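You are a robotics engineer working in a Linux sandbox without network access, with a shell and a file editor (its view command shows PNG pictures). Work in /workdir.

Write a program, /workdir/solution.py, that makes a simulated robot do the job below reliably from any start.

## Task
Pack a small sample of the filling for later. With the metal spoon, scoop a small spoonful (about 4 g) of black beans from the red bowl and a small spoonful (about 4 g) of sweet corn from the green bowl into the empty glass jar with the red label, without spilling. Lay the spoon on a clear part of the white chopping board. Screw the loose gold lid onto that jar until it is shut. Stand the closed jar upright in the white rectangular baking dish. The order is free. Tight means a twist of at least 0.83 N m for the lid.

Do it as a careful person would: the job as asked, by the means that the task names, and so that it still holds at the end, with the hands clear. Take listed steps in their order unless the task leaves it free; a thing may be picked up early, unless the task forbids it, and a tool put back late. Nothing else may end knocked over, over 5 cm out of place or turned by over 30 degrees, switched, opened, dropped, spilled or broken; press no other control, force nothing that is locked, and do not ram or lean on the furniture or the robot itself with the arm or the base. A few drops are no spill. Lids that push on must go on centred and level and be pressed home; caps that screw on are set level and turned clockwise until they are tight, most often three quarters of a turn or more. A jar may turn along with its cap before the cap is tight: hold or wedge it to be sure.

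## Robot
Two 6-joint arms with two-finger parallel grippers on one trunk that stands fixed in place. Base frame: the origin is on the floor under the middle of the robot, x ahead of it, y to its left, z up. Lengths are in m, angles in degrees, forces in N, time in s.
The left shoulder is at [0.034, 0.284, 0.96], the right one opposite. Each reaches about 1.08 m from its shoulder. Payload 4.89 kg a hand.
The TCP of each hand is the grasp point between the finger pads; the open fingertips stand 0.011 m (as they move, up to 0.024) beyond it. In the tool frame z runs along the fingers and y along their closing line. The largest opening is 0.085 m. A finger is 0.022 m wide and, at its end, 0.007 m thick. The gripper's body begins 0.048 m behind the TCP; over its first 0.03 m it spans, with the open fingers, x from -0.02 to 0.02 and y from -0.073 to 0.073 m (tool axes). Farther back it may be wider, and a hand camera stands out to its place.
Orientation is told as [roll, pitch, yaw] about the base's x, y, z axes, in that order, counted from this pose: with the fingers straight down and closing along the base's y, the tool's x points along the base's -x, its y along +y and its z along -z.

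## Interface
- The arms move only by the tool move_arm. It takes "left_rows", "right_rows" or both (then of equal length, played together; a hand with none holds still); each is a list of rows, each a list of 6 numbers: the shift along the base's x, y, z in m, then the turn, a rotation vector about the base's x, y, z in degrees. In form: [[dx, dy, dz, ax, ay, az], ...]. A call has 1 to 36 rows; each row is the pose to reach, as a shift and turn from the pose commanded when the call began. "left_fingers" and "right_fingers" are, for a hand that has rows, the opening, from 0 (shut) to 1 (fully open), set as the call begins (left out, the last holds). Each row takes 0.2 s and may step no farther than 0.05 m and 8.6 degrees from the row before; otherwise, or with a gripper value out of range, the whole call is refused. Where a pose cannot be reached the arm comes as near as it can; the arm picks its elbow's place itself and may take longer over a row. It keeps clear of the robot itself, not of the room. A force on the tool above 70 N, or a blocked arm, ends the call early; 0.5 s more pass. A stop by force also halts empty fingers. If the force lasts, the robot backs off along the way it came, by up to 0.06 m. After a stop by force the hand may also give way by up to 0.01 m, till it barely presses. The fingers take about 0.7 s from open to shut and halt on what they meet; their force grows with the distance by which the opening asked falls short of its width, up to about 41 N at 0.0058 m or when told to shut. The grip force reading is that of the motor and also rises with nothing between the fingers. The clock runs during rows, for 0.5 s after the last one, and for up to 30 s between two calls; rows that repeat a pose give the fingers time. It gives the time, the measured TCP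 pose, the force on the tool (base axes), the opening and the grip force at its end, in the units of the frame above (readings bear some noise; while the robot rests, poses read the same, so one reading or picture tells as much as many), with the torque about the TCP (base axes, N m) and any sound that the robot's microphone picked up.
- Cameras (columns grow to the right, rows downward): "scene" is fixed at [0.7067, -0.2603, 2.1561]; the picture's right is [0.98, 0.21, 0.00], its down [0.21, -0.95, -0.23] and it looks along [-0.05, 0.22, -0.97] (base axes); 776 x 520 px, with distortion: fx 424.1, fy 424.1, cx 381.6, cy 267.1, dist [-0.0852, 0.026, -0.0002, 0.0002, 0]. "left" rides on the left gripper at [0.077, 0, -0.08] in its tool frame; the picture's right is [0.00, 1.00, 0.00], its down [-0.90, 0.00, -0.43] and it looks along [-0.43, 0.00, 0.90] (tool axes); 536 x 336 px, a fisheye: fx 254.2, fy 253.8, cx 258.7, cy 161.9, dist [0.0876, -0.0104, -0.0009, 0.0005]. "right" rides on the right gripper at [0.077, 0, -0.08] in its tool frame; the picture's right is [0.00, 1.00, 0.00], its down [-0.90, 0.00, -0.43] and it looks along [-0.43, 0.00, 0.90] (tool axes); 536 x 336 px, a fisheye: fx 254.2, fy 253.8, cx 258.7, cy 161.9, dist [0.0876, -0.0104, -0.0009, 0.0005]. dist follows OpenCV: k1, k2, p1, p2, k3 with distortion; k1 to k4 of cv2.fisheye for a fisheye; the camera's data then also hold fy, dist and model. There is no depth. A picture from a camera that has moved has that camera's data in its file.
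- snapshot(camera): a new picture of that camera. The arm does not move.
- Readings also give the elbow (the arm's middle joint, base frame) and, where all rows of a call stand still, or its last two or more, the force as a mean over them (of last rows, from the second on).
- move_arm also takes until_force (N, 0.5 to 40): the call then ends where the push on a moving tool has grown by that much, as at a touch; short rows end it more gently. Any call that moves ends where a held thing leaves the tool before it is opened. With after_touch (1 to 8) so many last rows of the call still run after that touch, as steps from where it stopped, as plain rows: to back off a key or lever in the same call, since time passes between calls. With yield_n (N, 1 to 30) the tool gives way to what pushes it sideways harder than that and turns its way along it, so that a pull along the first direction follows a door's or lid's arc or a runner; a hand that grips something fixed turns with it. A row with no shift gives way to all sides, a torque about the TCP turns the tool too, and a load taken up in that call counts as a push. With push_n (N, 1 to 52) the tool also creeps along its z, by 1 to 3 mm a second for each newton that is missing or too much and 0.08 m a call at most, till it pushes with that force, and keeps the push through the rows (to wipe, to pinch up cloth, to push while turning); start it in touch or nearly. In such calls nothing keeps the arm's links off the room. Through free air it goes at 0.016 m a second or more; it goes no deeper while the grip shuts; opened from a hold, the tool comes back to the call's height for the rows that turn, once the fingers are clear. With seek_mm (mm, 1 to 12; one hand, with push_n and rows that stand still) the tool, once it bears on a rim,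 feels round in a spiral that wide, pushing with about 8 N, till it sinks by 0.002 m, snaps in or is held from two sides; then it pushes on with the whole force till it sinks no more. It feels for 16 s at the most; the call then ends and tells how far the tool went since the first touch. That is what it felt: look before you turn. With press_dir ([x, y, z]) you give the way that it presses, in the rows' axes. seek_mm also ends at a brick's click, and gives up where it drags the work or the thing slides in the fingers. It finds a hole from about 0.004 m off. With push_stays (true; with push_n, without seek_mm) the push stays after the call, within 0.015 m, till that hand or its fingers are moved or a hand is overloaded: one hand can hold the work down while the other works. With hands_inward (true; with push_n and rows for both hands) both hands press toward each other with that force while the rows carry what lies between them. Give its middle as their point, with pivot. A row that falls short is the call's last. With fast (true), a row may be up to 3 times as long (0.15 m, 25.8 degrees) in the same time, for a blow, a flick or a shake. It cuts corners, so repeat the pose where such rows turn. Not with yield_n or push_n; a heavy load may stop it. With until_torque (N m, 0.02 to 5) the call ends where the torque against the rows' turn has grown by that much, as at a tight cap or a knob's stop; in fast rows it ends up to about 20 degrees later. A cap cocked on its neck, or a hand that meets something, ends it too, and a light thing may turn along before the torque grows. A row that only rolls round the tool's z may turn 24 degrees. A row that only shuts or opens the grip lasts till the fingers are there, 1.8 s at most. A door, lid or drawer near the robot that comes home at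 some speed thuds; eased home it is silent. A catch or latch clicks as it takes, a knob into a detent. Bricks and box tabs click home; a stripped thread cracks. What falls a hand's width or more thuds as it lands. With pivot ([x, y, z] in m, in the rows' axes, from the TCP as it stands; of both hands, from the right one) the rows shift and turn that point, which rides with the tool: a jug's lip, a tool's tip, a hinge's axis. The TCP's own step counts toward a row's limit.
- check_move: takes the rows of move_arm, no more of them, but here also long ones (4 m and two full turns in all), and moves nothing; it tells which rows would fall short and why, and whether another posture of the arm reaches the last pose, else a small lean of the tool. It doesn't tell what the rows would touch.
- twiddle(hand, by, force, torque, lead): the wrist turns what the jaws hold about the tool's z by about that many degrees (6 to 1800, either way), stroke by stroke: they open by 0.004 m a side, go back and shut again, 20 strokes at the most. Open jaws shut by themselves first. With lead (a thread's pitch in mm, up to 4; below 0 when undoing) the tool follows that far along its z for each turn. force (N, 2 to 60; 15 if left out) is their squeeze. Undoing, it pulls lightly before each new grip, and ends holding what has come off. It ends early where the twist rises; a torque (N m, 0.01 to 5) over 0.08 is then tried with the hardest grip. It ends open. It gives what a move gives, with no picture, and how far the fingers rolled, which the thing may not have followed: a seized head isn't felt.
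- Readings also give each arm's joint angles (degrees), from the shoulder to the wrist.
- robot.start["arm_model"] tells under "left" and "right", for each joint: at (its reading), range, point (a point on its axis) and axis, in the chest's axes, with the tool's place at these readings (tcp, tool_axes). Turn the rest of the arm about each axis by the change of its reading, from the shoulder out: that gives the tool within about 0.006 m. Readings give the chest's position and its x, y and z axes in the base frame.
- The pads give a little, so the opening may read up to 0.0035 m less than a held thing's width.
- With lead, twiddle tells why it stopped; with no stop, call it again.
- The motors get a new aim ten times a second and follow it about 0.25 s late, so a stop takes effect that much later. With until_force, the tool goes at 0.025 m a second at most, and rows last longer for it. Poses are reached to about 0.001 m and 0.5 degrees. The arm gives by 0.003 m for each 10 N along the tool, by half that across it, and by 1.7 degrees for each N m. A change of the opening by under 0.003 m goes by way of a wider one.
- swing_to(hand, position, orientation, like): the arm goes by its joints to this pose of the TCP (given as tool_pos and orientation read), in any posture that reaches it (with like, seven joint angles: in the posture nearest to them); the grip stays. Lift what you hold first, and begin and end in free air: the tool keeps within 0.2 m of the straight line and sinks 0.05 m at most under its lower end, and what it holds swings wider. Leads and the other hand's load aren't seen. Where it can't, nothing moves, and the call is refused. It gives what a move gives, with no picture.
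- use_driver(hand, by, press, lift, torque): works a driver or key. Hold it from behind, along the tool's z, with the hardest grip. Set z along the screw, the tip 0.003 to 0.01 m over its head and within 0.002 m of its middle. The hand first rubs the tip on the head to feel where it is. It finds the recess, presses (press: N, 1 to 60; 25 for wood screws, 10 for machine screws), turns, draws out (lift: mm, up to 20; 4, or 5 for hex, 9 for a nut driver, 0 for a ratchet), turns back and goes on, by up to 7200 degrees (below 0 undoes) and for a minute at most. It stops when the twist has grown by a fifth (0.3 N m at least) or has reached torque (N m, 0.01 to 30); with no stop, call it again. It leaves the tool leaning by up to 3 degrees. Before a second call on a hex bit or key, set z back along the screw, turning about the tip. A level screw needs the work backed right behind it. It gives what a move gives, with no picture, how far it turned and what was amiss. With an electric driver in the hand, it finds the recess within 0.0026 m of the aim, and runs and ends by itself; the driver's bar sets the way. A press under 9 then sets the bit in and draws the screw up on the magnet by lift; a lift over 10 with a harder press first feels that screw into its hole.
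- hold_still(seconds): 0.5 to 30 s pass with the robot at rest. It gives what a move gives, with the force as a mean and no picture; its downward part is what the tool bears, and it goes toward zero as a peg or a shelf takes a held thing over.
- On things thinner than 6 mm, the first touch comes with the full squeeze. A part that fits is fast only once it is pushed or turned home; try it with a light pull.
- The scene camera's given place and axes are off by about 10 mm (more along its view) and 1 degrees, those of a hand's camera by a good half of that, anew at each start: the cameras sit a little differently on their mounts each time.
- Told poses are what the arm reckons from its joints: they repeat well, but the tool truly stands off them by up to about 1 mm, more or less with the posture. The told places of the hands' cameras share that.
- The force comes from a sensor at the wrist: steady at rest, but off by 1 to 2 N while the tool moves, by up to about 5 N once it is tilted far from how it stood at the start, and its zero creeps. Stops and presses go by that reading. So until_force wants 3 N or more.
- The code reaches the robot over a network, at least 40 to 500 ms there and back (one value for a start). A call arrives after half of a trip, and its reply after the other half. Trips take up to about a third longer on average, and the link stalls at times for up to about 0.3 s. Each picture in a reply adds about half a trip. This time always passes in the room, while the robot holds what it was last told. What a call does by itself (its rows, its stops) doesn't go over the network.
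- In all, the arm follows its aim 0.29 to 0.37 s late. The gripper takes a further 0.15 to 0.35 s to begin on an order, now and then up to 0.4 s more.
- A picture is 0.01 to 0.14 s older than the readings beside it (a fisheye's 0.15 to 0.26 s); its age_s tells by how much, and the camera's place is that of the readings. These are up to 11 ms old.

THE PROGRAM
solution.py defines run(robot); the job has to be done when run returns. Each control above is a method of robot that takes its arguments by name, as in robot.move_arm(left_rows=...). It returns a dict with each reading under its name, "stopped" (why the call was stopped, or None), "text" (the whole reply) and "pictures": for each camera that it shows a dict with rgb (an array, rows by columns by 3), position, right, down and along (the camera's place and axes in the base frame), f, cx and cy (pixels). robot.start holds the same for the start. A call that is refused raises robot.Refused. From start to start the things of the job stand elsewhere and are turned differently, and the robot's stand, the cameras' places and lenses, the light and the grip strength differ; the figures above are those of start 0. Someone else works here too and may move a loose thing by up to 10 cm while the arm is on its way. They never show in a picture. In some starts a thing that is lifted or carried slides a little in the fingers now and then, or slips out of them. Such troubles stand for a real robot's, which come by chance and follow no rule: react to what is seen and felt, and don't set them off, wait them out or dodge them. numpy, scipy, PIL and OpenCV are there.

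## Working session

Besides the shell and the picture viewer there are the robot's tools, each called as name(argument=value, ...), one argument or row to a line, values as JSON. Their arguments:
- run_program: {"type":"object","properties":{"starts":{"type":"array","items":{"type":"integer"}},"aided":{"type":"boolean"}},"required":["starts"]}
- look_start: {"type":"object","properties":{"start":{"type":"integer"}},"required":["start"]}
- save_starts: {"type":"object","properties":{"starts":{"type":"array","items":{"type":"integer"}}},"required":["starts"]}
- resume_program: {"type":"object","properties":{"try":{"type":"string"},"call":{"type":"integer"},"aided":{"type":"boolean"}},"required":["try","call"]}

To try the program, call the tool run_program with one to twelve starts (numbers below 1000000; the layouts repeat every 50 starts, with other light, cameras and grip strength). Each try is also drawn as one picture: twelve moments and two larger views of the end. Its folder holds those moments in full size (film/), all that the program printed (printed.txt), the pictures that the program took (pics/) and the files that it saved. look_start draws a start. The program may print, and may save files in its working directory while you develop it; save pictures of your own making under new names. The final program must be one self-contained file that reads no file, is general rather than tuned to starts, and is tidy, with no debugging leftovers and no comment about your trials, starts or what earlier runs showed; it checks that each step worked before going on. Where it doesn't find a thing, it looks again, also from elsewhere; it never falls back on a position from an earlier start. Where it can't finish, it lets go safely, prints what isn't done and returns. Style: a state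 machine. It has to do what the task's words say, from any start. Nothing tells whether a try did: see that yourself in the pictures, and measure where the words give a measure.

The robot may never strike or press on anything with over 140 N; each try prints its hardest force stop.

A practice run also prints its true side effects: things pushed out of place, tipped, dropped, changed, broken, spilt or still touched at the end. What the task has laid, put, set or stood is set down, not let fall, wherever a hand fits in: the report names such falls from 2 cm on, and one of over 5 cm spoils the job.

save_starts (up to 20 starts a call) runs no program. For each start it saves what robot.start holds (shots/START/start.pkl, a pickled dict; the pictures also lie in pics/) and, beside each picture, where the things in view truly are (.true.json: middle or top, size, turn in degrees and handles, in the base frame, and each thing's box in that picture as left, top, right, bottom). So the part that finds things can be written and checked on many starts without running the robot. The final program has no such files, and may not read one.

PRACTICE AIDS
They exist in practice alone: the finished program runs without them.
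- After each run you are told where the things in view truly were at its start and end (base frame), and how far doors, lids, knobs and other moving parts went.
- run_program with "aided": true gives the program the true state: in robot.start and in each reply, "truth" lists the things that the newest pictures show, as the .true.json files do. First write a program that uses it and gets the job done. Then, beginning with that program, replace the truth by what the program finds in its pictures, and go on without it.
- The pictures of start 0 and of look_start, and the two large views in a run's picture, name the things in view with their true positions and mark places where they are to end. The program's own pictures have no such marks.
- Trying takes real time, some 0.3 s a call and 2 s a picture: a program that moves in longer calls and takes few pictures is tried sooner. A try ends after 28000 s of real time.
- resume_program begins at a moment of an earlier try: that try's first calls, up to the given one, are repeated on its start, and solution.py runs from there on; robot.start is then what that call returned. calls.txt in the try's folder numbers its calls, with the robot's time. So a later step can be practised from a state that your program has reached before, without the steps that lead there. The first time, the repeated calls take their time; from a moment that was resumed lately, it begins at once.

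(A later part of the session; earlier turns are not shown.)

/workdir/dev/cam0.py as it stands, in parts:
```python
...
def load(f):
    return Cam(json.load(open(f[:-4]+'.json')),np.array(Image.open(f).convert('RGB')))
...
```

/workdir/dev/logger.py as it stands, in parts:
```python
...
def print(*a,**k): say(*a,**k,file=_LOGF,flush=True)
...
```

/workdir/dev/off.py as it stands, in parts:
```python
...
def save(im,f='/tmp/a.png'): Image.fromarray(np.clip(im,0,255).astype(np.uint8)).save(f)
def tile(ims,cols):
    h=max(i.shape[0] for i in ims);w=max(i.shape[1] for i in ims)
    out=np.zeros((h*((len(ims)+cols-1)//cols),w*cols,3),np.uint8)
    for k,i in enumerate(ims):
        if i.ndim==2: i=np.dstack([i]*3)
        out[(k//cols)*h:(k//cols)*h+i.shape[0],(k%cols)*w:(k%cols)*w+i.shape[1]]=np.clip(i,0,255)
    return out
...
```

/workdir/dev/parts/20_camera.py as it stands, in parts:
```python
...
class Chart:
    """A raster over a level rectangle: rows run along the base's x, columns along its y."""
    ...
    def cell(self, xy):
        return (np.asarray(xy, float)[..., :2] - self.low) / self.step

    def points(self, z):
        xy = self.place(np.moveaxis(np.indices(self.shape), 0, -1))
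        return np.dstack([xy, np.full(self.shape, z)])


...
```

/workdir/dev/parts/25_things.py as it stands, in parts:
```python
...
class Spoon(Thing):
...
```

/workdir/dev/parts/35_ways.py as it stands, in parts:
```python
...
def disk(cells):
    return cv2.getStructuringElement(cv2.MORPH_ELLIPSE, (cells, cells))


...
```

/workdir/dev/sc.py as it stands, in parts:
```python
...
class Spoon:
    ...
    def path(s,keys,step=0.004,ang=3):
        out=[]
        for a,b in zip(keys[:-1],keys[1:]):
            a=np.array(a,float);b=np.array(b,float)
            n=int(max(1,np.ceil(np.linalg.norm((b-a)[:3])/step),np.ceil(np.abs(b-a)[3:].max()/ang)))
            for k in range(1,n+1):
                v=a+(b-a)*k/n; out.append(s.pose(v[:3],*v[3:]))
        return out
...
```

View /tmp/a.png

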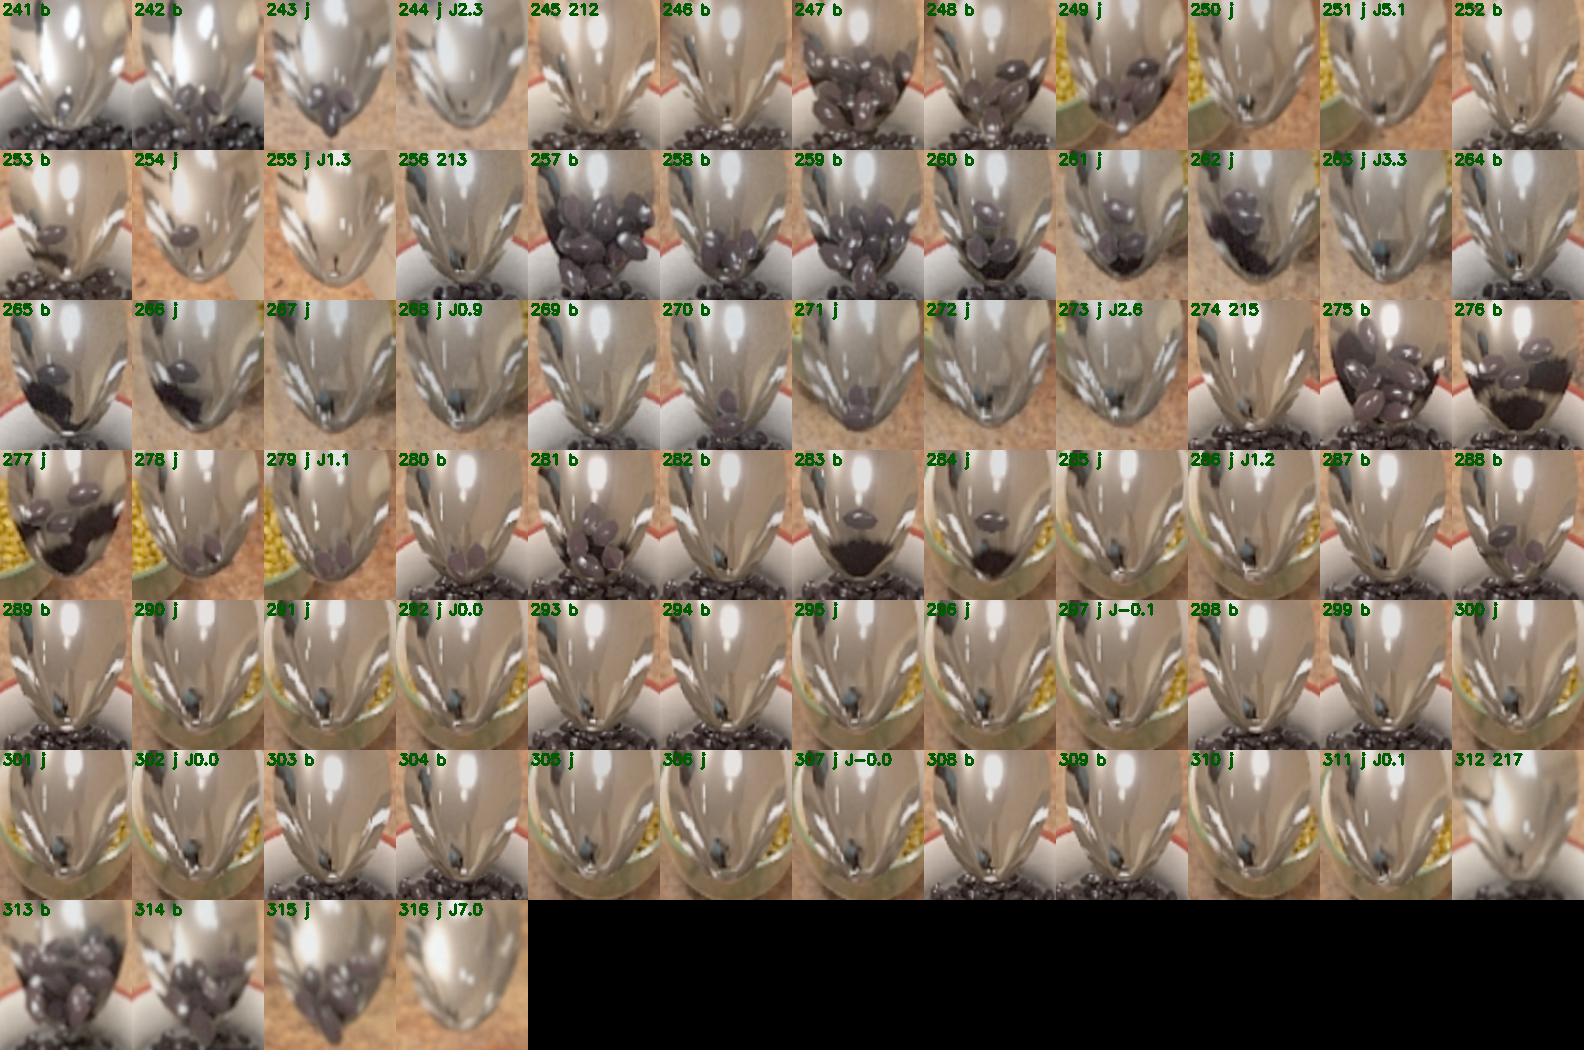

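```bash
cd /workdir; cat > dev/blabels.py <<'EOF'
HAND={145:0,147:3,148:3,149:0,150:0,151:1,152:0,153:2,154:4,155:4,156:2,157:2,158:2,159:2,160:2,161:2,162:2,163:2,165:2,166:1,167:1,168:0,169:0,174:5,175:5,176:0,177:0,179:1,180:1,181:0,182:0,183:1,184:1,185:0,186:0,187:9,188:9,189:0,190:0,197:15,198:15,199:0,200:0,203:2,204:9,205:9,206:0,207:0,208:0,209:0,216:7,217:7,218:0,219:0,223:6,224:6,225:0,226:0,227:2,228:1,229:0,230:0,231:0,232:0,234:2,235:3,237:6,238:6,239:0,240:0,
241:1,242:3,243:3,244:0,245:0,246:0,248:5,249:5,250:0,251:0,252:0,253:1,254:1,255:0,256:0,260:3,261:3,262:2,263:0,264:0,265:1,266:1,267:0,268:0,269:0,270:2,271:2,272:0,273:0,274:0,276:3,277:3,278:2,279:2,280:2,281:5,282:0,283:1,284:1,285:0,286:0,287:0,288:3,312:0,314:7,315:7,316:0}
HAND.update({i:0 for i in range(289,312,3)})
def labels(S):
    N=dict(HAND)
    for i,s in enumerate(S):
        if 145<=i<317: continue
        if s['k']==0: N[i]=0
        if 'jar' in s and S[i-2]['at']=='bowl' and S[i-1]['at']=='jar' and not(s['run']=='035/166' and s['k']<5):
            n=round(s['jar']*(0.95 if s['jar']>8 else 1)); N[i]=0; N[i-1]=N[i-2]=n
    return N
EOF
cat > /tmp/bfit2.py <<'EOF'
import sys; sys.path.insert(0,'/workdir/dev')
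exec(open('/workdir/dev/off.py').read()); from blabels import labels
S=pickle.load(open('/tmp/bset.pkl','rb')); N=labels(S); ch=Chart((0.03, -0.026), (0.102, 0.026), 0.0005); pts=ch.points(0.013)
rim = np.concatenate([Spoon.edge[10:], (Spoon.edge[10:] * (1, -1, 1))[::-1]])
inside = cv2.fillPoly(np.zeros(ch.shape, np.uint8), [np.round(ch.cell(rim)[:, ::-1]).astype(np.int32)], 1) > 0
for s in S:
    L=np.log(cv2.GaussianBlur(s['rgb'].astype(np.float32),(0,0),1.5)+6); s['d']=L-np.median(L[inside&(pts[...,0]<0.06)],axis=0)
def morph(m,op,k): return cv2.morphologyEx(m.astype(np.uint8),op,disk(k))>0
def mask(s,w=0.5,p0=0.05,hi=-0.3,lo=-1.3,close=7,op=7,dk=9,grow=3,**_):
    d=s['d']; b=d.mean(2); p=w*d[...,0]+(1-w)*d[...,2]-d[...,1]
    m=morph(morph((p>p0)&(b<hi),cv2.MORPH_CLOSE,close)&inside,cv2.MORPH_OPEN,op)
    return m&~morph(morph(b<lo,cv2.MORPH_OPEN,dk),cv2.MORPH_DILATE,grow)
I=sorted(N); n=np.array([N[i] for i in I],float); W=1/(1+0.1*n)
def score(P,show=False):
    A=np.array([mask(S[i],**P).sum()/4 for i in I]); X=np.column_stack([A,A**2])
    k=np.linalg.lstsq(X*W[:,None],n*W,rcond=None)[0]; e=X@k-n
    if show:
        print(P,'k',k,[ '%d-%d: %.2f sd %.2f max %.1f'%(a,b,e[(n>=a)&(n<=b)].mean(),e[(n>=a)&(n<=b)].std(),abs(e[(n>=a)&(n<=b)]).max()) for a,b in((0,0),(1,3),(4,7),(8,20))]); return A,e
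    return np.sqrt(((e*W)**2).mean())
if __name__=='__main__':
  P=dict(w=0.5,p0=0.05,hi=-0.3,lo=-1.3,close=7,op=7,dk=9,grow=3)
  G=dict(w=[0,0.2,0.35,0.5,0.65],p0=[0.02,0.035,0.05,0.07,0.09,0.12,0.15],hi=[0.5,0,-0.15,-0.3,-0.45,-0.6],lo=[-1,-1.15,-1.3,-1.45,-1.6,-1.8,-3],close=[3,5,7,9,11,15],op=[3,5,7,9],dk=[3,5,9,11,13,15],grow=[1,3,5,7,9])
  for it in range(3):
    for k,vs in G.items():
        r=[(score({**P,k:v}),v) for v in vs]; P[k]=min(r)[1]
        if it==2: print(k,' '.join('%s:%.3f'%(v,x) for x,v in r))
  A,e=score(P,True); print(len(I),[(I[j],int(n[j]),round(e[j],1)) for j in np.argsort(-abs(e*W))[:14]])
EOF
python3 /tmp/bfit2.py
```

```text
w 0:0.563 0.2:0.510 0.35:0.454 0.5:0.534 0.65:0.911
p0 0.02:0.533 0.035:0.469 0.05:0.454 0.07:0.527 0.09:0.760 0.12:1.568 0.15:2.372
hi 0.5:0.817 0:0.471 -0.15:0.463 -0.3:0.454 -0.45:0.531 -0.6:0.623
lo -1:0.803 -1.15:0.595 -1.3:0.463 -1.45:0.454 -1.6:0.497 -1.8:0.608 -3:0.801
close 3:0.518 5:0.480 7:0.454 9:0.458 11:0.469 15:0.502
op 3:0.470 5:0.460 7:0.457 9:0.454
dk 3:0.516 5:0.476 9:0.454 11:0.474 13:0.528 15:0.601
grow 1:0.526 3:0.502 5:0.480 7:0.466 9:0.454
{'w': 0.35, 'p0': 0.05, 'hi': -0.3, 'lo': -1.45, 'close': 7, 'op': 9, 'dk': 9, 'grow': 9} k [0.0187 0.    ] ['0-0: 0.01 sd 0.11 max 1.1', '1-3: -0.06 sd 0.55 max 1.8', '4-7: 0.27 sd 0.88 max 2.1', '8-20: -0.67 sd 1.53 max 4.5']
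222 [(197, 15, np.float64(-4.5)), (203, 2, np.float64(1.8)), (91, 9, np.float64(-2.9)), (205, 9, np.float64(-2.8)), (281, 5, np.float64(2.1)), (107, 10, np.float64(-2.6)), (14, 8, np.float64(2.4)), (234, 2, np.float64(1.5)), (54, 8, np.float64(2.3)), (112, 13, np.float64(-2.7)), (207, 0, np.float64(1.1)), (81, 6, np.float64(1.8)), (187, 9, np.float64(-2.1)), (188, 9, np.float64(-2.0))]
```

```bash
cd /workdir; cat > /tmp/bv2.py <<'EOF'
__name__='x'; exec(open('/tmp/bfit2.py').read())
P={'w': 0.35, 'p0': 0.05, 'hi': -0.3, 'lo': -1.45, 'close': 7, 'op': 9, 'dk': 9, 'grow': 9}
A,e=score(P,True); ims=[]
for j in sorted(range(len(I)),key=lambda j:n[j]):
    if n[j]<5 and abs(e[j])<1: continue
    s=S[I[j]]; im=s['rgb']/np.median(s['rgb'][20:60,30:74])*120; im=cv2.resize((255*(np.clip(im,0,255)/255)**0.6).astype(np.uint8),None,fx=1.25,fy=1.25)
    cs,_=cv2.findContours(cv2.resize(mask(s,**P).astype(np.uint8),None,fx=1.25,fy=1.25),cv2.RETR_LIST,cv2.CHAIN_APPROX_NONE); cv2.drawContours(im,cs,-1,(0,255,255),1); im=im[45:].copy()
    cv2.putText(im,'%d%s %d %+.1f'%(I[j],s['at'][0],n[j],e[j]),(2,14),0,0.5,(0,90,0),2); ims.append(im)
save(tile(ims,12))
EOF
python3 /tmp/bv2.py
```

```text
{'w': 0.35, 'p0': 0.05, 'hi': -0.3, 'lo': -1.45, 'close': 7, 'op': 9, 'dk': 9, 'grow': 9} k [0.0187 0.    ] ['0-0: 0.01 sd 0.11 max 1.1', '1-3: -0.06 sd 0.55 max 1.8', '4-7: 0.27 sd 0.88 max 2.1', '8-20: -0.67 sd 1.53 max 4.5']
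```

View /tmp/a.png

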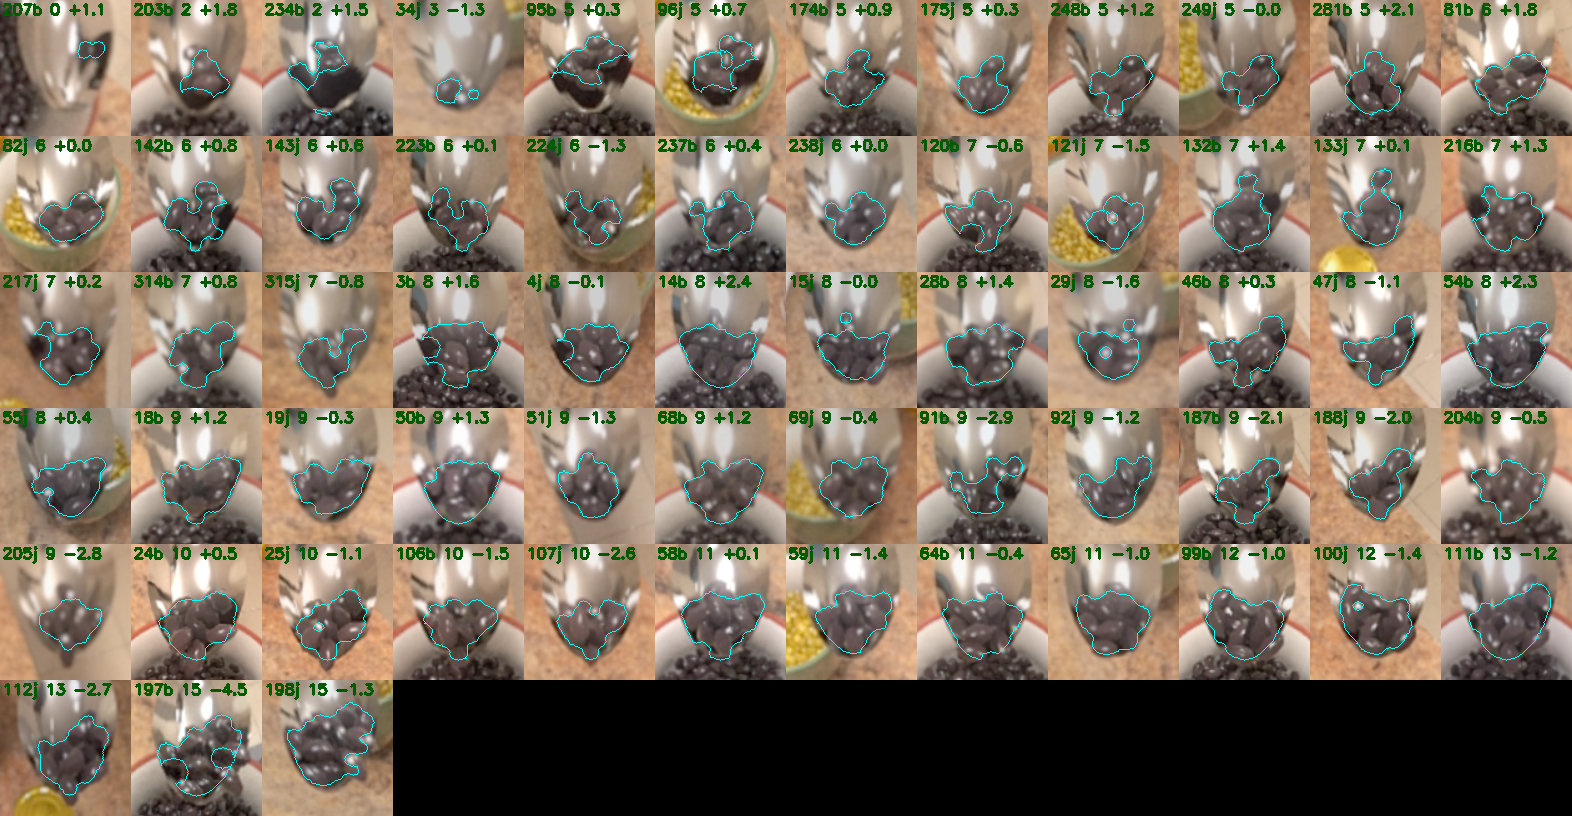

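```bash
cd /workdir; cat > /tmp/bv3.py <<'EOF'
__name__='x'; exec(open('/tmp/bfit2.py').read())
for P in ({'w': 0.35, 'p0': 0.05, 'hi': -0.3, 'lo': -1.45, 'close': 7, 'op': 9, 'dk': 9, 'grow': 9},{'w': 0.35, 'p0': 0.045, 'hi': -0.3, 'lo': -1.45, 'close': 7, 'op': 7, 'dk': 9, 'grow': 9},{'w': 0.33, 'p0': 0.045, 'hi': -0.25, 'lo': -1.45, 'close': 9, 'op': 9, 'dk': 9, 'grow': 9},{'w': 0.33, 'p0': 0.05, 'hi': -0.3, 'lo': -1.4, 'close': 9, 'op': 9, 'dk': 11, 'grow': 11}):
  A=np.array([mask(S[i],**P).sum()/4 for i in I]); print(P)
  for at in('bowl','jar'):
    ok=np.array([S[i]['at']==at for i in I])
    for p in (1.1,1.25,1.4):
        x=A[ok]**p; m=n[ok]/2; w=W[ok]; k=(x*m*w*w).sum()/(x*x*w*w).sum(); e=k*x-m
        print('  ',at,p,'cover %.0f'%((4/k)**(1/p)),'rms %.3f'%np.sqrt(((e*w)**2).mean()),['%.2f sd %.2f [%.1f %.1f]'%(e[q].mean(),e[q].std(),e[q].min(),e[q].max()) for q in [(m>=a)&(m<=b) for a,b in((0,0),(0.5,1.5),(2,3.5),(4,10))]])
print(sorted(A[n==0])[-8:],sorted(A[n==1]),sorted(A[n==2]))
EOF
python3 /tmp/bv3.py
```

```text
{'w': 0.35, 'p0': 0.05, 'hi': -0.3, 'lo': -1.45, 'close': 7, 'op': 9, 'dk': 9, 'grow': 9}
   bowl 1.1 cover 452 rms 0.235 ['0.01 sd 0.06 [0.0 0.4]', '-0.09 sd 0.25 [-0.4 0.7]', '0.11 sd 0.38 [-0.6 0.8]', '-0.29 sd 0.90 [-2.5 1.0]']
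   bowl 1.25 cover 449 rms 0.255 ['0.01 sd 0.05 [0.0 0.3]', '-0.23 sd 0.24 [-0.5 0.5]', '0.02 sd 0.42 [-0.7 0.7]', '-0.15 sd 0.94 [-2.3 1.1]']
   bowl 1.4 cover 450 rms 0.287 ['0.00 sd 0.03 [0.0 0.2]', '-0.36 sd 0.23 [-0.6 0.3]', '-0.08 sd 0.46 [-0.8 0.6]', '-0.05 sd 0.99 [-2.1 1.3]']
   jar 1.1 cover 385 rms 0.175 ['0.00 sd 0.00 [0.0 0.0]', '-0.19 sd 0.20 [-0.7 0.1]', '0.10 sd 0.41 [-0.5 0.6]', '-0.09 sd 0.50 [-1.1 0.7]']
   jar 1.25 cover 386 rms 0.216 ['0.00 sd 0.00 [0.0 0.0]', '-0.34 sd 0.19 [-0.8 -0.1]', '-0.02 sd 0.45 [-0.7 0.6]', '0.02 sd 0.61 [-1.2 1.3]']
   jar 1.4 cover 390 rms 0.264 ['0.00 sd 0.00 [0.0 0.0]', '-0.46 sd 0.19 [-1.0 -0.2]', '-0.16 sd 0.48 [-0.8 0.5]', '0.09 sd 0.75 [-1.3 2.0]']
{'w': 0.35, 'p0': 0.045, 'hi': -0.3, 'lo': -1.45, 'close': 7, 'op': 7, 'dk': 9, 'grow': 9}
   bowl 1.1 cover 477 rms 0.231 ['0.02 sd 0.08 [0.0 0.5]', '-0.02 sd 0.25 [-0.3 0.7]', '0.12 sd 0.36 [-0.6 0.7]', '-0.35 sd 0.88 [-2.6 0.8]']
   bowl 1.25 cover 472 rms 0.239 ['0.02 sd 0.06 [0.0 0.4]', '-0.16 sd 0.24 [-0.5 0.5]', '0.05 sd 0.40 [-0.7 0.7]', '-0.20 sd 0.91 [-2.4 1.0]']
   bowl 1.4 cover 471 rms 0.264 ['0.01 sd 0.04 [0.0 0.3]', '-0.29 sd 0.23 [-0.6 0.3]', '-0.04 sd 0.43 [-0.8 0.7]', '-0.08 sd 0.95 [-2.2 1.1]']
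   jar 1.1 cover 402 rms 0.168 ['0.01 sd 0.05 [0.0 0.3]', '-0.13 sd 0.21 [-0.6 0.4]', '0.11 sd 0.40 [-0.6 0.7]', '-0.12 sd 0.47 [-1.0 0.8]']
   jar 1.25 cover 402 rms 0.200 ['0.01 sd 0.03 [0.0 0.2]', '-0.28 sd 0.21 [-0.8 0.2]', '-0.00 sd 0.44 [-0.7 0.6]', '0.00 sd 0.56 [-1.1 1.1]']
   jar 1.4 cover 405 rms 0.244 ['0.00 sd 0.02 [0.0 0.2]', '-0.41 sd 0.20 [-0.9 0.0]', '-0.13 sd 0.47 [-0.8 0.5]', '0.09 sd 0.68 [-1.1 1.8]']
{'w': 0.33, 'p0': 0.045, 'hi': -0.25, 'lo': -1.45, 'close': 9, 'op': 9, 'dk': 9, 'grow': 9}
   bowl 1.1 cover 500 rms 0.227 ['0.01 sd 0.06 [0.0 0.5]', '0.02 sd 0.26 [-0.3 0.6]', '0.12 sd 0.34 [-0.7 0.6]', '-0.39 sd 0.89 [-2.8 0.7]']
   bowl 1.25 cover 493 rms 0.229 ['0.01 sd 0.05 [0.0 0.4]', '-0.12 sd 0.24 [-0.5 0.5]', '0.06 sd 0.37 [-0.8 0.6]', '-0.23 sd 0.91 [-2.7 0.8]']
   bowl 1.4 cover 491 rms 0.249 ['0.01 sd 0.04 [0.0 0.3]', '-0.24 sd 0.23 [-0.6 0.3]', '-0.02 sd 0.40 [-0.9 0.6]', '-0.11 sd 0.94 [-2.5 1.0]']
   jar 1.1 cover 417 rms 0.160 ['0.00 sd 0.03 [0.0 0.2]', '-0.12 sd 0.19 [-0.4 0.3]', '0.16 sd 0.35 [-0.4 0.8]', '-0.15 sd 0.47 [-1.0 0.7]']
   jar 1.25 cover 417 rms 0.188 ['0.00 sd 0.02 [0.0 0.1]', '-0.27 sd 0.18 [-0.5 0.1]', '0.06 sd 0.38 [-0.6 0.7]', '-0.03 sd 0.54 [-0.9 1.1]']
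   jar 1.4 cover 420 rms 0.230 ['0.00 sd 0.01 [0.0 0.1]', '-0.40 sd 0.17 [-0.6 -0.1]', '-0.05 sd 0.42 [-0.8 0.6]', '0.06 sd 0.66 [-0.9 1.8]']
{'w': 0.33, 'p0': 0.05, 'hi': -0.3, 'lo': -1.4, 'close': 9, 'op': 9, 'dk': 11, 'grow': 11}
   bowl 1.1 cover 483 rms 0.235 ['0.01 sd 0.06 [0.0 0.5]', '-0.05 sd 0.23 [-0.4 0.6]', '0.15 sd 0.30 [-0.4 0.7]', '-0.37 sd 0.94 [-2.4 1.2]']
   bowl 1.25 cover 478 rms 0.249 ['0.01 sd 0.05 [0.0 0.3]', '-0.19 sd 0.21 [-0.6 0.4]', '0.08 sd 0.34 [-0.5 0.7]', '-0.23 sd 0.98 [-2.2 1.5]']
   bowl 1.4 cover 478 rms 0.277 ['0.00 sd 0.04 [0.0 0.3]', '-0.31 sd 0.19 [-0.7 0.2]', '-0.01 sd 0.39 [-0.7 0.8]', '-0.12 sd 1.03 [-2.0 1.7]']
   jar 1.1 cover 403 rms 0.174 ['0.00 sd 0.00 [0.0 0.0]', '-0.18 sd 0.22 [-0.6 0.3]', '0.14 sd 0.35 [-0.5 0.7]', '-0.12 sd 0.51 [-1.0 0.7]']
   jar 1.25 cover 404 rms 0.209 ['0.00 sd 0.00 [0.0 0.0]', '-0.33 sd 0.21 [-0.8 0.1]', '0.03 sd 0.38 [-0.7 0.6]', '-0.00 sd 0.59 [-1.0 1.1]']
   jar 1.4 cover 407 rms 0.252 ['0.00 sd 0.00 [0.0 0.0]', '-0.45 sd 0.20 [-0.9 -0.0]', '-0.10 sd 0.40 [-0.9 0.5]', '0.08 sd 0.71 [-1.1 1.8]']
[np.float64(0.0), np.float64(0.0), np.float64(0.0), np.float64(0.0), np.float64(0.0), np.float64(0.0), np.float64(0.0), np.float64(67.0)] [np.float64(24.0), np.float64(28.0), np.float64(28.75), np.float64(40.0), np.float64(41.0), np.float64(41.25), np.float64(42.75), np.float64(44.25), np.float64(45.25), np.float64(46.0), np.float64(49.5), np.float64(54.0), np.float64(58.5), np.float64(59.25), np.float64(61.5), np.float64(62.0), np.float64(87.0)] [np.float64(69.0), np.float64(70.25), np.float64(70.25), np.float64(72.5), np.float64(74.75), np.float64(81.5), np.float64(92.25), np.float64(96.5), np.float64(98.0), np.float64(108.0), np.float64(113.25), np.float64(115.25), np.float64(116.5), np.float64(125.5),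 np.float64(135.5), np.float64(136.25), np.float64(181.75), np.float64(184.0), np.float64(206.75)]
```

```bash
cd /workdir; cat > /tmp/bv3.py <<'EOF'
__name__='x'; exec(open('/tmp/bfit2.py').read())
for P in ({'w': 0.33, 'p0': 0.045, 'hi': -0.25, 'lo': -1.45, 'close': 9, 'op': 9, 'dk': 9, 'grow': 9},{'w': 0.33, 'p0': 0.045, 'hi': -0.25, 'lo': -1.45, 'close': 9, 'op': 9, 'dk': 11, 'grow': 9},{'w': 0.33, 'p0': 0.045, 'hi': -0.25, 'lo': -1.4, 'close': 11, 'op': 9, 'dk': 11, 'grow': 9}):
  A=np.array([mask(S[i],**P).sum()/4 for i in I]); print(P)
  for at in('bowl','jar'):
   for grp in (0,1):
    ok=np.array([S[i]['at']==at and (S[i]['run']>'036')==grp for i in I])
    for p in (1.2,):
        x=A[ok]**p; m=n[ok]/2; w=W[ok]; k=(x*m*w*w).sum()/(x*x*w*w).sum(); e=k*x-m
        print('  ',at,grp,p,'cover %.0f'%((4/k)**(1/p)),'rms %.3f'%np.sqrt(((e*w)**2).mean()),['%.2f sd %.2f [%.1f %.1f]'%(e[q].mean(),e[q].std(),e[q].min(),e[q].max()) for q in [(m>=a)&(m<=b) for a,b in((0,0),(0.5,1.5),(2,3.5),(4,10))] if q.any()])
        if grp and at=='bowl': print([(a,round(b,1)) for a,b in sorted(zip(m.tolist(),(k*x).tolist())) if a>2])
EOF
python3 /tmp/bv3.py
```

```text
{'w': 0.33, 'p0': 0.045, 'hi': -0.25, 'lo': -1.45, 'close': 9, 'op': 9, 'dk': 9, 'grow': 9}
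   bowl 0 1.2 cover 527 rms 0.159 ['0.00 sd 0.01 [0.0 0.0]', '-0.11 sd 0.21 [-0.3 0.2]', '0.36 sd 0.00 [0.4 0.4]', '-0.05 sd 0.44 [-1.0 0.4]']
   bowl 1 1.2 cover 470 rms 0.225 ['0.01 sd 0.07 [0.0 0.4]', '-0.02 sd 0.28 [-0.4 0.6]', '0.23 sd 0.36 [-0.6 0.7]', '-0.92 sd 0.66 [-2.4 -0.3]']
[(2.5, 2.4), (2.5, 2.8), (2.5, 3.0), (2.5, 3.2), (3.0, 3.2), (3.0, 3.3), (3.0, 3.4), (3.5, 2.9), (3.5, 3.8), (3.5, 4.0), (3.5, 4.1), (4.5, 3.5), (4.5, 3.6), (4.5, 4.2), (5.0, 4.3), (6.0, 5.3), (6.5, 6.0), (7.5, 5.1)]
   jar 0 1.2 cover 428 rms 0.124 ['0.00 sd 0.00 [0.0 0.0]', '-0.15 sd 0.20 [-0.4 0.1]', '-0.02 sd 0.00 [-0.0 -0.0]', '-0.01 sd 0.33 [-0.4 0.6]']
   jar 1 1.2 cover 408 rms 0.188 ['0.01 sd 0.02 [0.0 0.1]', '-0.22 sd 0.18 [-0.5 0.1]', '0.18 sd 0.40 [-0.5 0.8]', '-0.27 sd 0.61 [-0.8 1.0]']
{'w': 0.33, 'p0': 0.045, 'hi': -0.25, 'lo': -1.45, 'close': 9, 'op': 9, 'dk': 11, 'grow': 9}
   bowl 0 1.2 cover 537 rms 0.179 ['0.00 sd 0.01 [0.0 0.0]', '-0.13 sd 0.22 [-0.3 0.2]', '0.29 sd 0.00 [0.3 0.3]', '-0.06 sd 0.51 [-0.9 0.8]']
   bowl 1 1.2 cover 488 rms 0.226 ['0.01 sd 0.06 [0.0 0.4]', '-0.05 sd 0.28 [-0.4 0.6]', '0.26 sd 0.40 [-0.5 1.0]', '-0.94 sd 0.48 [-2.0 -0.5]']
[(2.5, 2.4), (2.5, 2.7), (2.5, 2.8), (2.5, 3.2), (3.0, 3.0), (3.0, 3.3), (3.0, 3.3), (3.5, 3.4), (3.5, 3.7), (3.5, 4.5), (3.5, 4.5), (4.5, 3.4), (4.5, 4.0), (4.5, 4.0), (5.0, 4.1), (6.0, 5.1), (6.5, 5.8), (7.5, 5.5)]
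   jar 0 1.2 cover 432 rms 0.137 ['0.00 sd 0.00 [0.0 0.0]', '-0.17 sd 0.20 [-0.4 0.1]', '-0.05 sd 0.00 [-0.1 -0.1]', '-0.01 sd 0.37 [-0.5 0.6]']
   jar 1 1.2 cover 412 rms 0.198 ['0.01 sd 0.02 [0.0 0.1]', '-0.21 sd 0.23 [-0.5 0.4]', '0.17 sd 0.43 [-0.5 1.0]', '-0.32 sd 0.59 [-0.8 0.9]']
{'w': 0.33, 'p0': 0.045, 'hi': -0.25, 'lo': -1.4, 'close': 11, 'op': 9, 'dk': 11, 'grow': 9}
   bowl 0 1.2 cover 541 rms 0.168 ['0.00 sd 0.02 [0.0 0.1]', '-0.08 sd 0.14 [-0.2 0.1]', '0.28 sd 0.00 [0.3 0.3]', '-0.06 sd 0.50 [-1.1 0.8]']
   bowl 1 1.2 cover 499 rms 0.234 ['0.01 sd 0.06 [0.0 0.4]', '-0.00 sd 0.30 [-0.4 0.6]', '0.24 sd 0.34 [-0.3 0.9]', '-1.03 sd 0.60 [-2.3 -0.1]']
[(2.5, 2.3), (2.5, 2.7), (2.5, 2.9), (2.5, 3.0), (3.0, 3.1), (3.0, 3.3), (3.0, 3.7), (3.5, 3.3), (3.5, 3.7), (3.5, 3.9), (3.5, 4.4), (4.5, 3.5), (4.5, 3.5), (4.5, 4.4), (5.0, 4.0), (6.0, 5.0), (6.5, 5.7), (7.5, 5.2)]
   jar 0 1.2 cover 436 rms 0.137 ['0.00 sd 0.00 [0.0 0.0]', '-0.17 sd 0.20 [-0.4 0.1]', '-0.08 sd 0.00 [-0.1 -0.1]', '-0.01 sd 0.37 [-0.5 0.6]']
   jar 1 1.2 cover 418 rms 0.204 ['0.01 sd 0.02 [0.0 0.1]', '-0.19 sd 0.27 [-0.5 0.6]', '0.13 sd 0.42 [-0.5 0.9]', '-0.33 sd 0.67 [-0.8 1.1]']
```

```bash
cd /workdir; grep -n "to_scoop\|level_only" dev/parts/* dev/logger.py dev/dry*.py dev/fuzz.py dev/x_*.py | cut -c1-170; grep -n "def sample" -A12 dev/parts/20_camera.py; grep -n "tints" -B1 -A12 dev/parts/20_camera.py | sed -n 1,50p
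```

```text
dev/parts/25_things.py:44:    level_only = False  # it may not be rolled over
dev/parts/25_things.py:109:    plain, thinnest, level_only = 0.6, 0.045, True
dev/parts/30_arm.py:253:        upright = self.held and self.held.level_only
dev/parts/40_job.py:32:        self.to_scoop = [self.room.beans, self.room.corn]
dev/parts/40_job.py:68:        return self.pass_back if self.right.askew else self.scoop if self.to_scoop else self.lay_spoon
dev/parts/40_job.py:224:        self.shifting = spoon.level_only = self.spoonful = False
dev/parts/40_job.py:255:        pitch = CARRY_PITCH if spoon.level_only else 15
dev/parts/40_job.py:263:                        STEADY if spoon.level_only else BRISK)
dev/parts/40_job.py:309:        arm, bowl = self.right, self.to_scoop[0]
dev/parts/40_job.py:310:        windings = arm.winding(arm.pose) * np.array([1] if self.room.spoon.level_only else [1, -1])
dev/parts/40_job.py:334:                self.right.go(start, STEADY if self.room.spoon.level_only else BRISK)
dev/parts/40_job.py:354:        return self.to_scoop[0].weigh(self.room.spoon.pose, views[0]), self.sight(vessel, views)
dev/parts/40_job.py:358:        bowl, spoon, arm = self.to_scoop[0], self.room.spoon, self.right
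dev/parts/40_job.py:361:            self.spoonful = spoon.level_only
dev/parts/40_job.py:367:            spoon.level_only = True
dev/parts/40_job.py:377:                spoon.level_only = False
dev/parts/40_job.py:382:        bowl, jar, spoon, arm = self.to_scoop[0], self.room.jar, self.room.spoon, self.right
dev/parts/40_job.py:396:        spoon.level_only = self.spoonful = False
dev/parts/40_job.py:405:            self.to_scoop.pop(0)
dev/parts/40_job.py:518:            if not self.right.held or self.right.held.level_only:
dev/logger.py:65:    b=self.to_scoop[0]; LOG['views'][-2]['tag']='load %s %.4f'%(b.filling,b.depth); print('load %s %s depth %.4f -> %.2f g (%d)'%(vessel.name,b.filling,b
dev/logger.py:73:        to_scoop=[b.name for b in job.to_scoop],done=set(job.done),bare=job.bare,lid_turn=job.lid_turn,spoonful=job.spoonful,shifting=job.shifting,extra=
dev/logger.py:80:    job.to_scoop=[by[n] for n in s['to_scoop']]; job.done=set(s['done'])
dev/x_cheap.py:3:    _survey(self); self.done|=set(STEPS[:2]); self.to_scoop=[]
dev/x_corn.py:3:    _survey(self); self.to_scoop=[self.room.corn]
dev/x_dump.py:2:    arm=self.right; b=self.to_scoop[0]
dev/x_dump.py:16:    self.room.spoon.level_only=self.spoonful=False
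dev/x_dump.py:18:    self.to_scoop=[]
dev/x_flip.py:3:    _survey(self); self.done|=set(STEPS[:2]); self.to_scoop=[]
dev/x_lid.py:3:    _survey(self); self.done|=set(STEPS[:3]); self.to_scoop=[]
dev/x_weigh.py:4:    _survey(self); self.to_scoop=[self.room.beans]*3+[self.room.corn]*3
dev/x_weigh.py:19:    n=len(self.to_scoop); b=self.to_scoop[0]
dev/x_weigh.py:21:    if len(self.to_scoop)<n: b.given=b.poured=0.0
111:    def sample(self, points, image=None):
112-        """The picture's values at these points (a 2-d array of them), and which are in sight."""
113-        where = self.pixels(points).astype(np.float32)
114-        image = self.rgb if image is None else image
115-        values = cv2.remap(image, where, None, cv2.INTER_LINEAR, borderMode=cv2.BORDER_REPLICATE)
116-        free = cv2.remap(self.free_depth, where, None, cv2.INTER_NEAREST)
117-        return values.astype(np.float32), np.linalg.norm(points - self.origin, axis=-1) < free
118-
119-    def sees(self, points):
120-        """The share of these points that are in sight."""
121-        return float(self.sample(np.reshape(points, (1, -1, 3)))[1].mean())
122-
123-
21-
22:def tints_of(rgb):
23-    """Per pixel, how far it is of each colour that matters here, from 0 to 1."""
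24-    red, green, blue = np.moveaxis(np.log(rgb.astype(np.float32) + 6), 2, 0)
25-    warmth, yellowness = red - green, green - blue
26-    light = np.log((rgb.mean(2, dtype=np.float32) + 6) / np.float32(np.median(rgb) + 6))
27-    return {"red": ramp(warmth - 0.5 * yellowness, 0.3, 0.5),
28-            "green": ramp(yellowness - warmth, 0.1, 0.25) * ramp(warmth, 0.28, 0.18),
29-            "yellow": ramp(yellowness - warmth, 0.15, 0.45),
30-            "black": ramp(light, -0.5, -0.9),
31-            "grey": ramp(warmth + yellowness, 0.6, 0.35),
32-            "white": ramp(light, 0.1, 0.35) * ramp(warmth + yellowness, 0.55, 0.35)}
33-
34-
--
68-        self.free_depth = self._free_depth(robot_balls)
69:        self.edges, self.tints = edge_field(self.rgb), tints_of(self.rgb)
70-
71-    def mount_with(self, error):
72-        """Correct the told place by a shift and a rotation vector in the camera's axes."""
73-        self.origin = self.told_origin + error[:3] @ self.told_axes
74-        self.axes = Rotation.from_rotvec(error[3:]).as_matrix() @ self.told_axes
75-
76-    def _free_depth(self, balls):
77-        """For each pixel, how far it sees before the robot or the lens's dark corners are in the way."""
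78-        rows, columns = self.rgb.shape[:2]
79-        local = self.local_rays(np.moveaxis(np.mgrid[1.5:rows:4, 1.5:columns:4][::-1], 0, -1))
80-        offsets = balls[:, :3] - self.origin
81-        distances = np.linalg.norm(offsets, axis=1)
```

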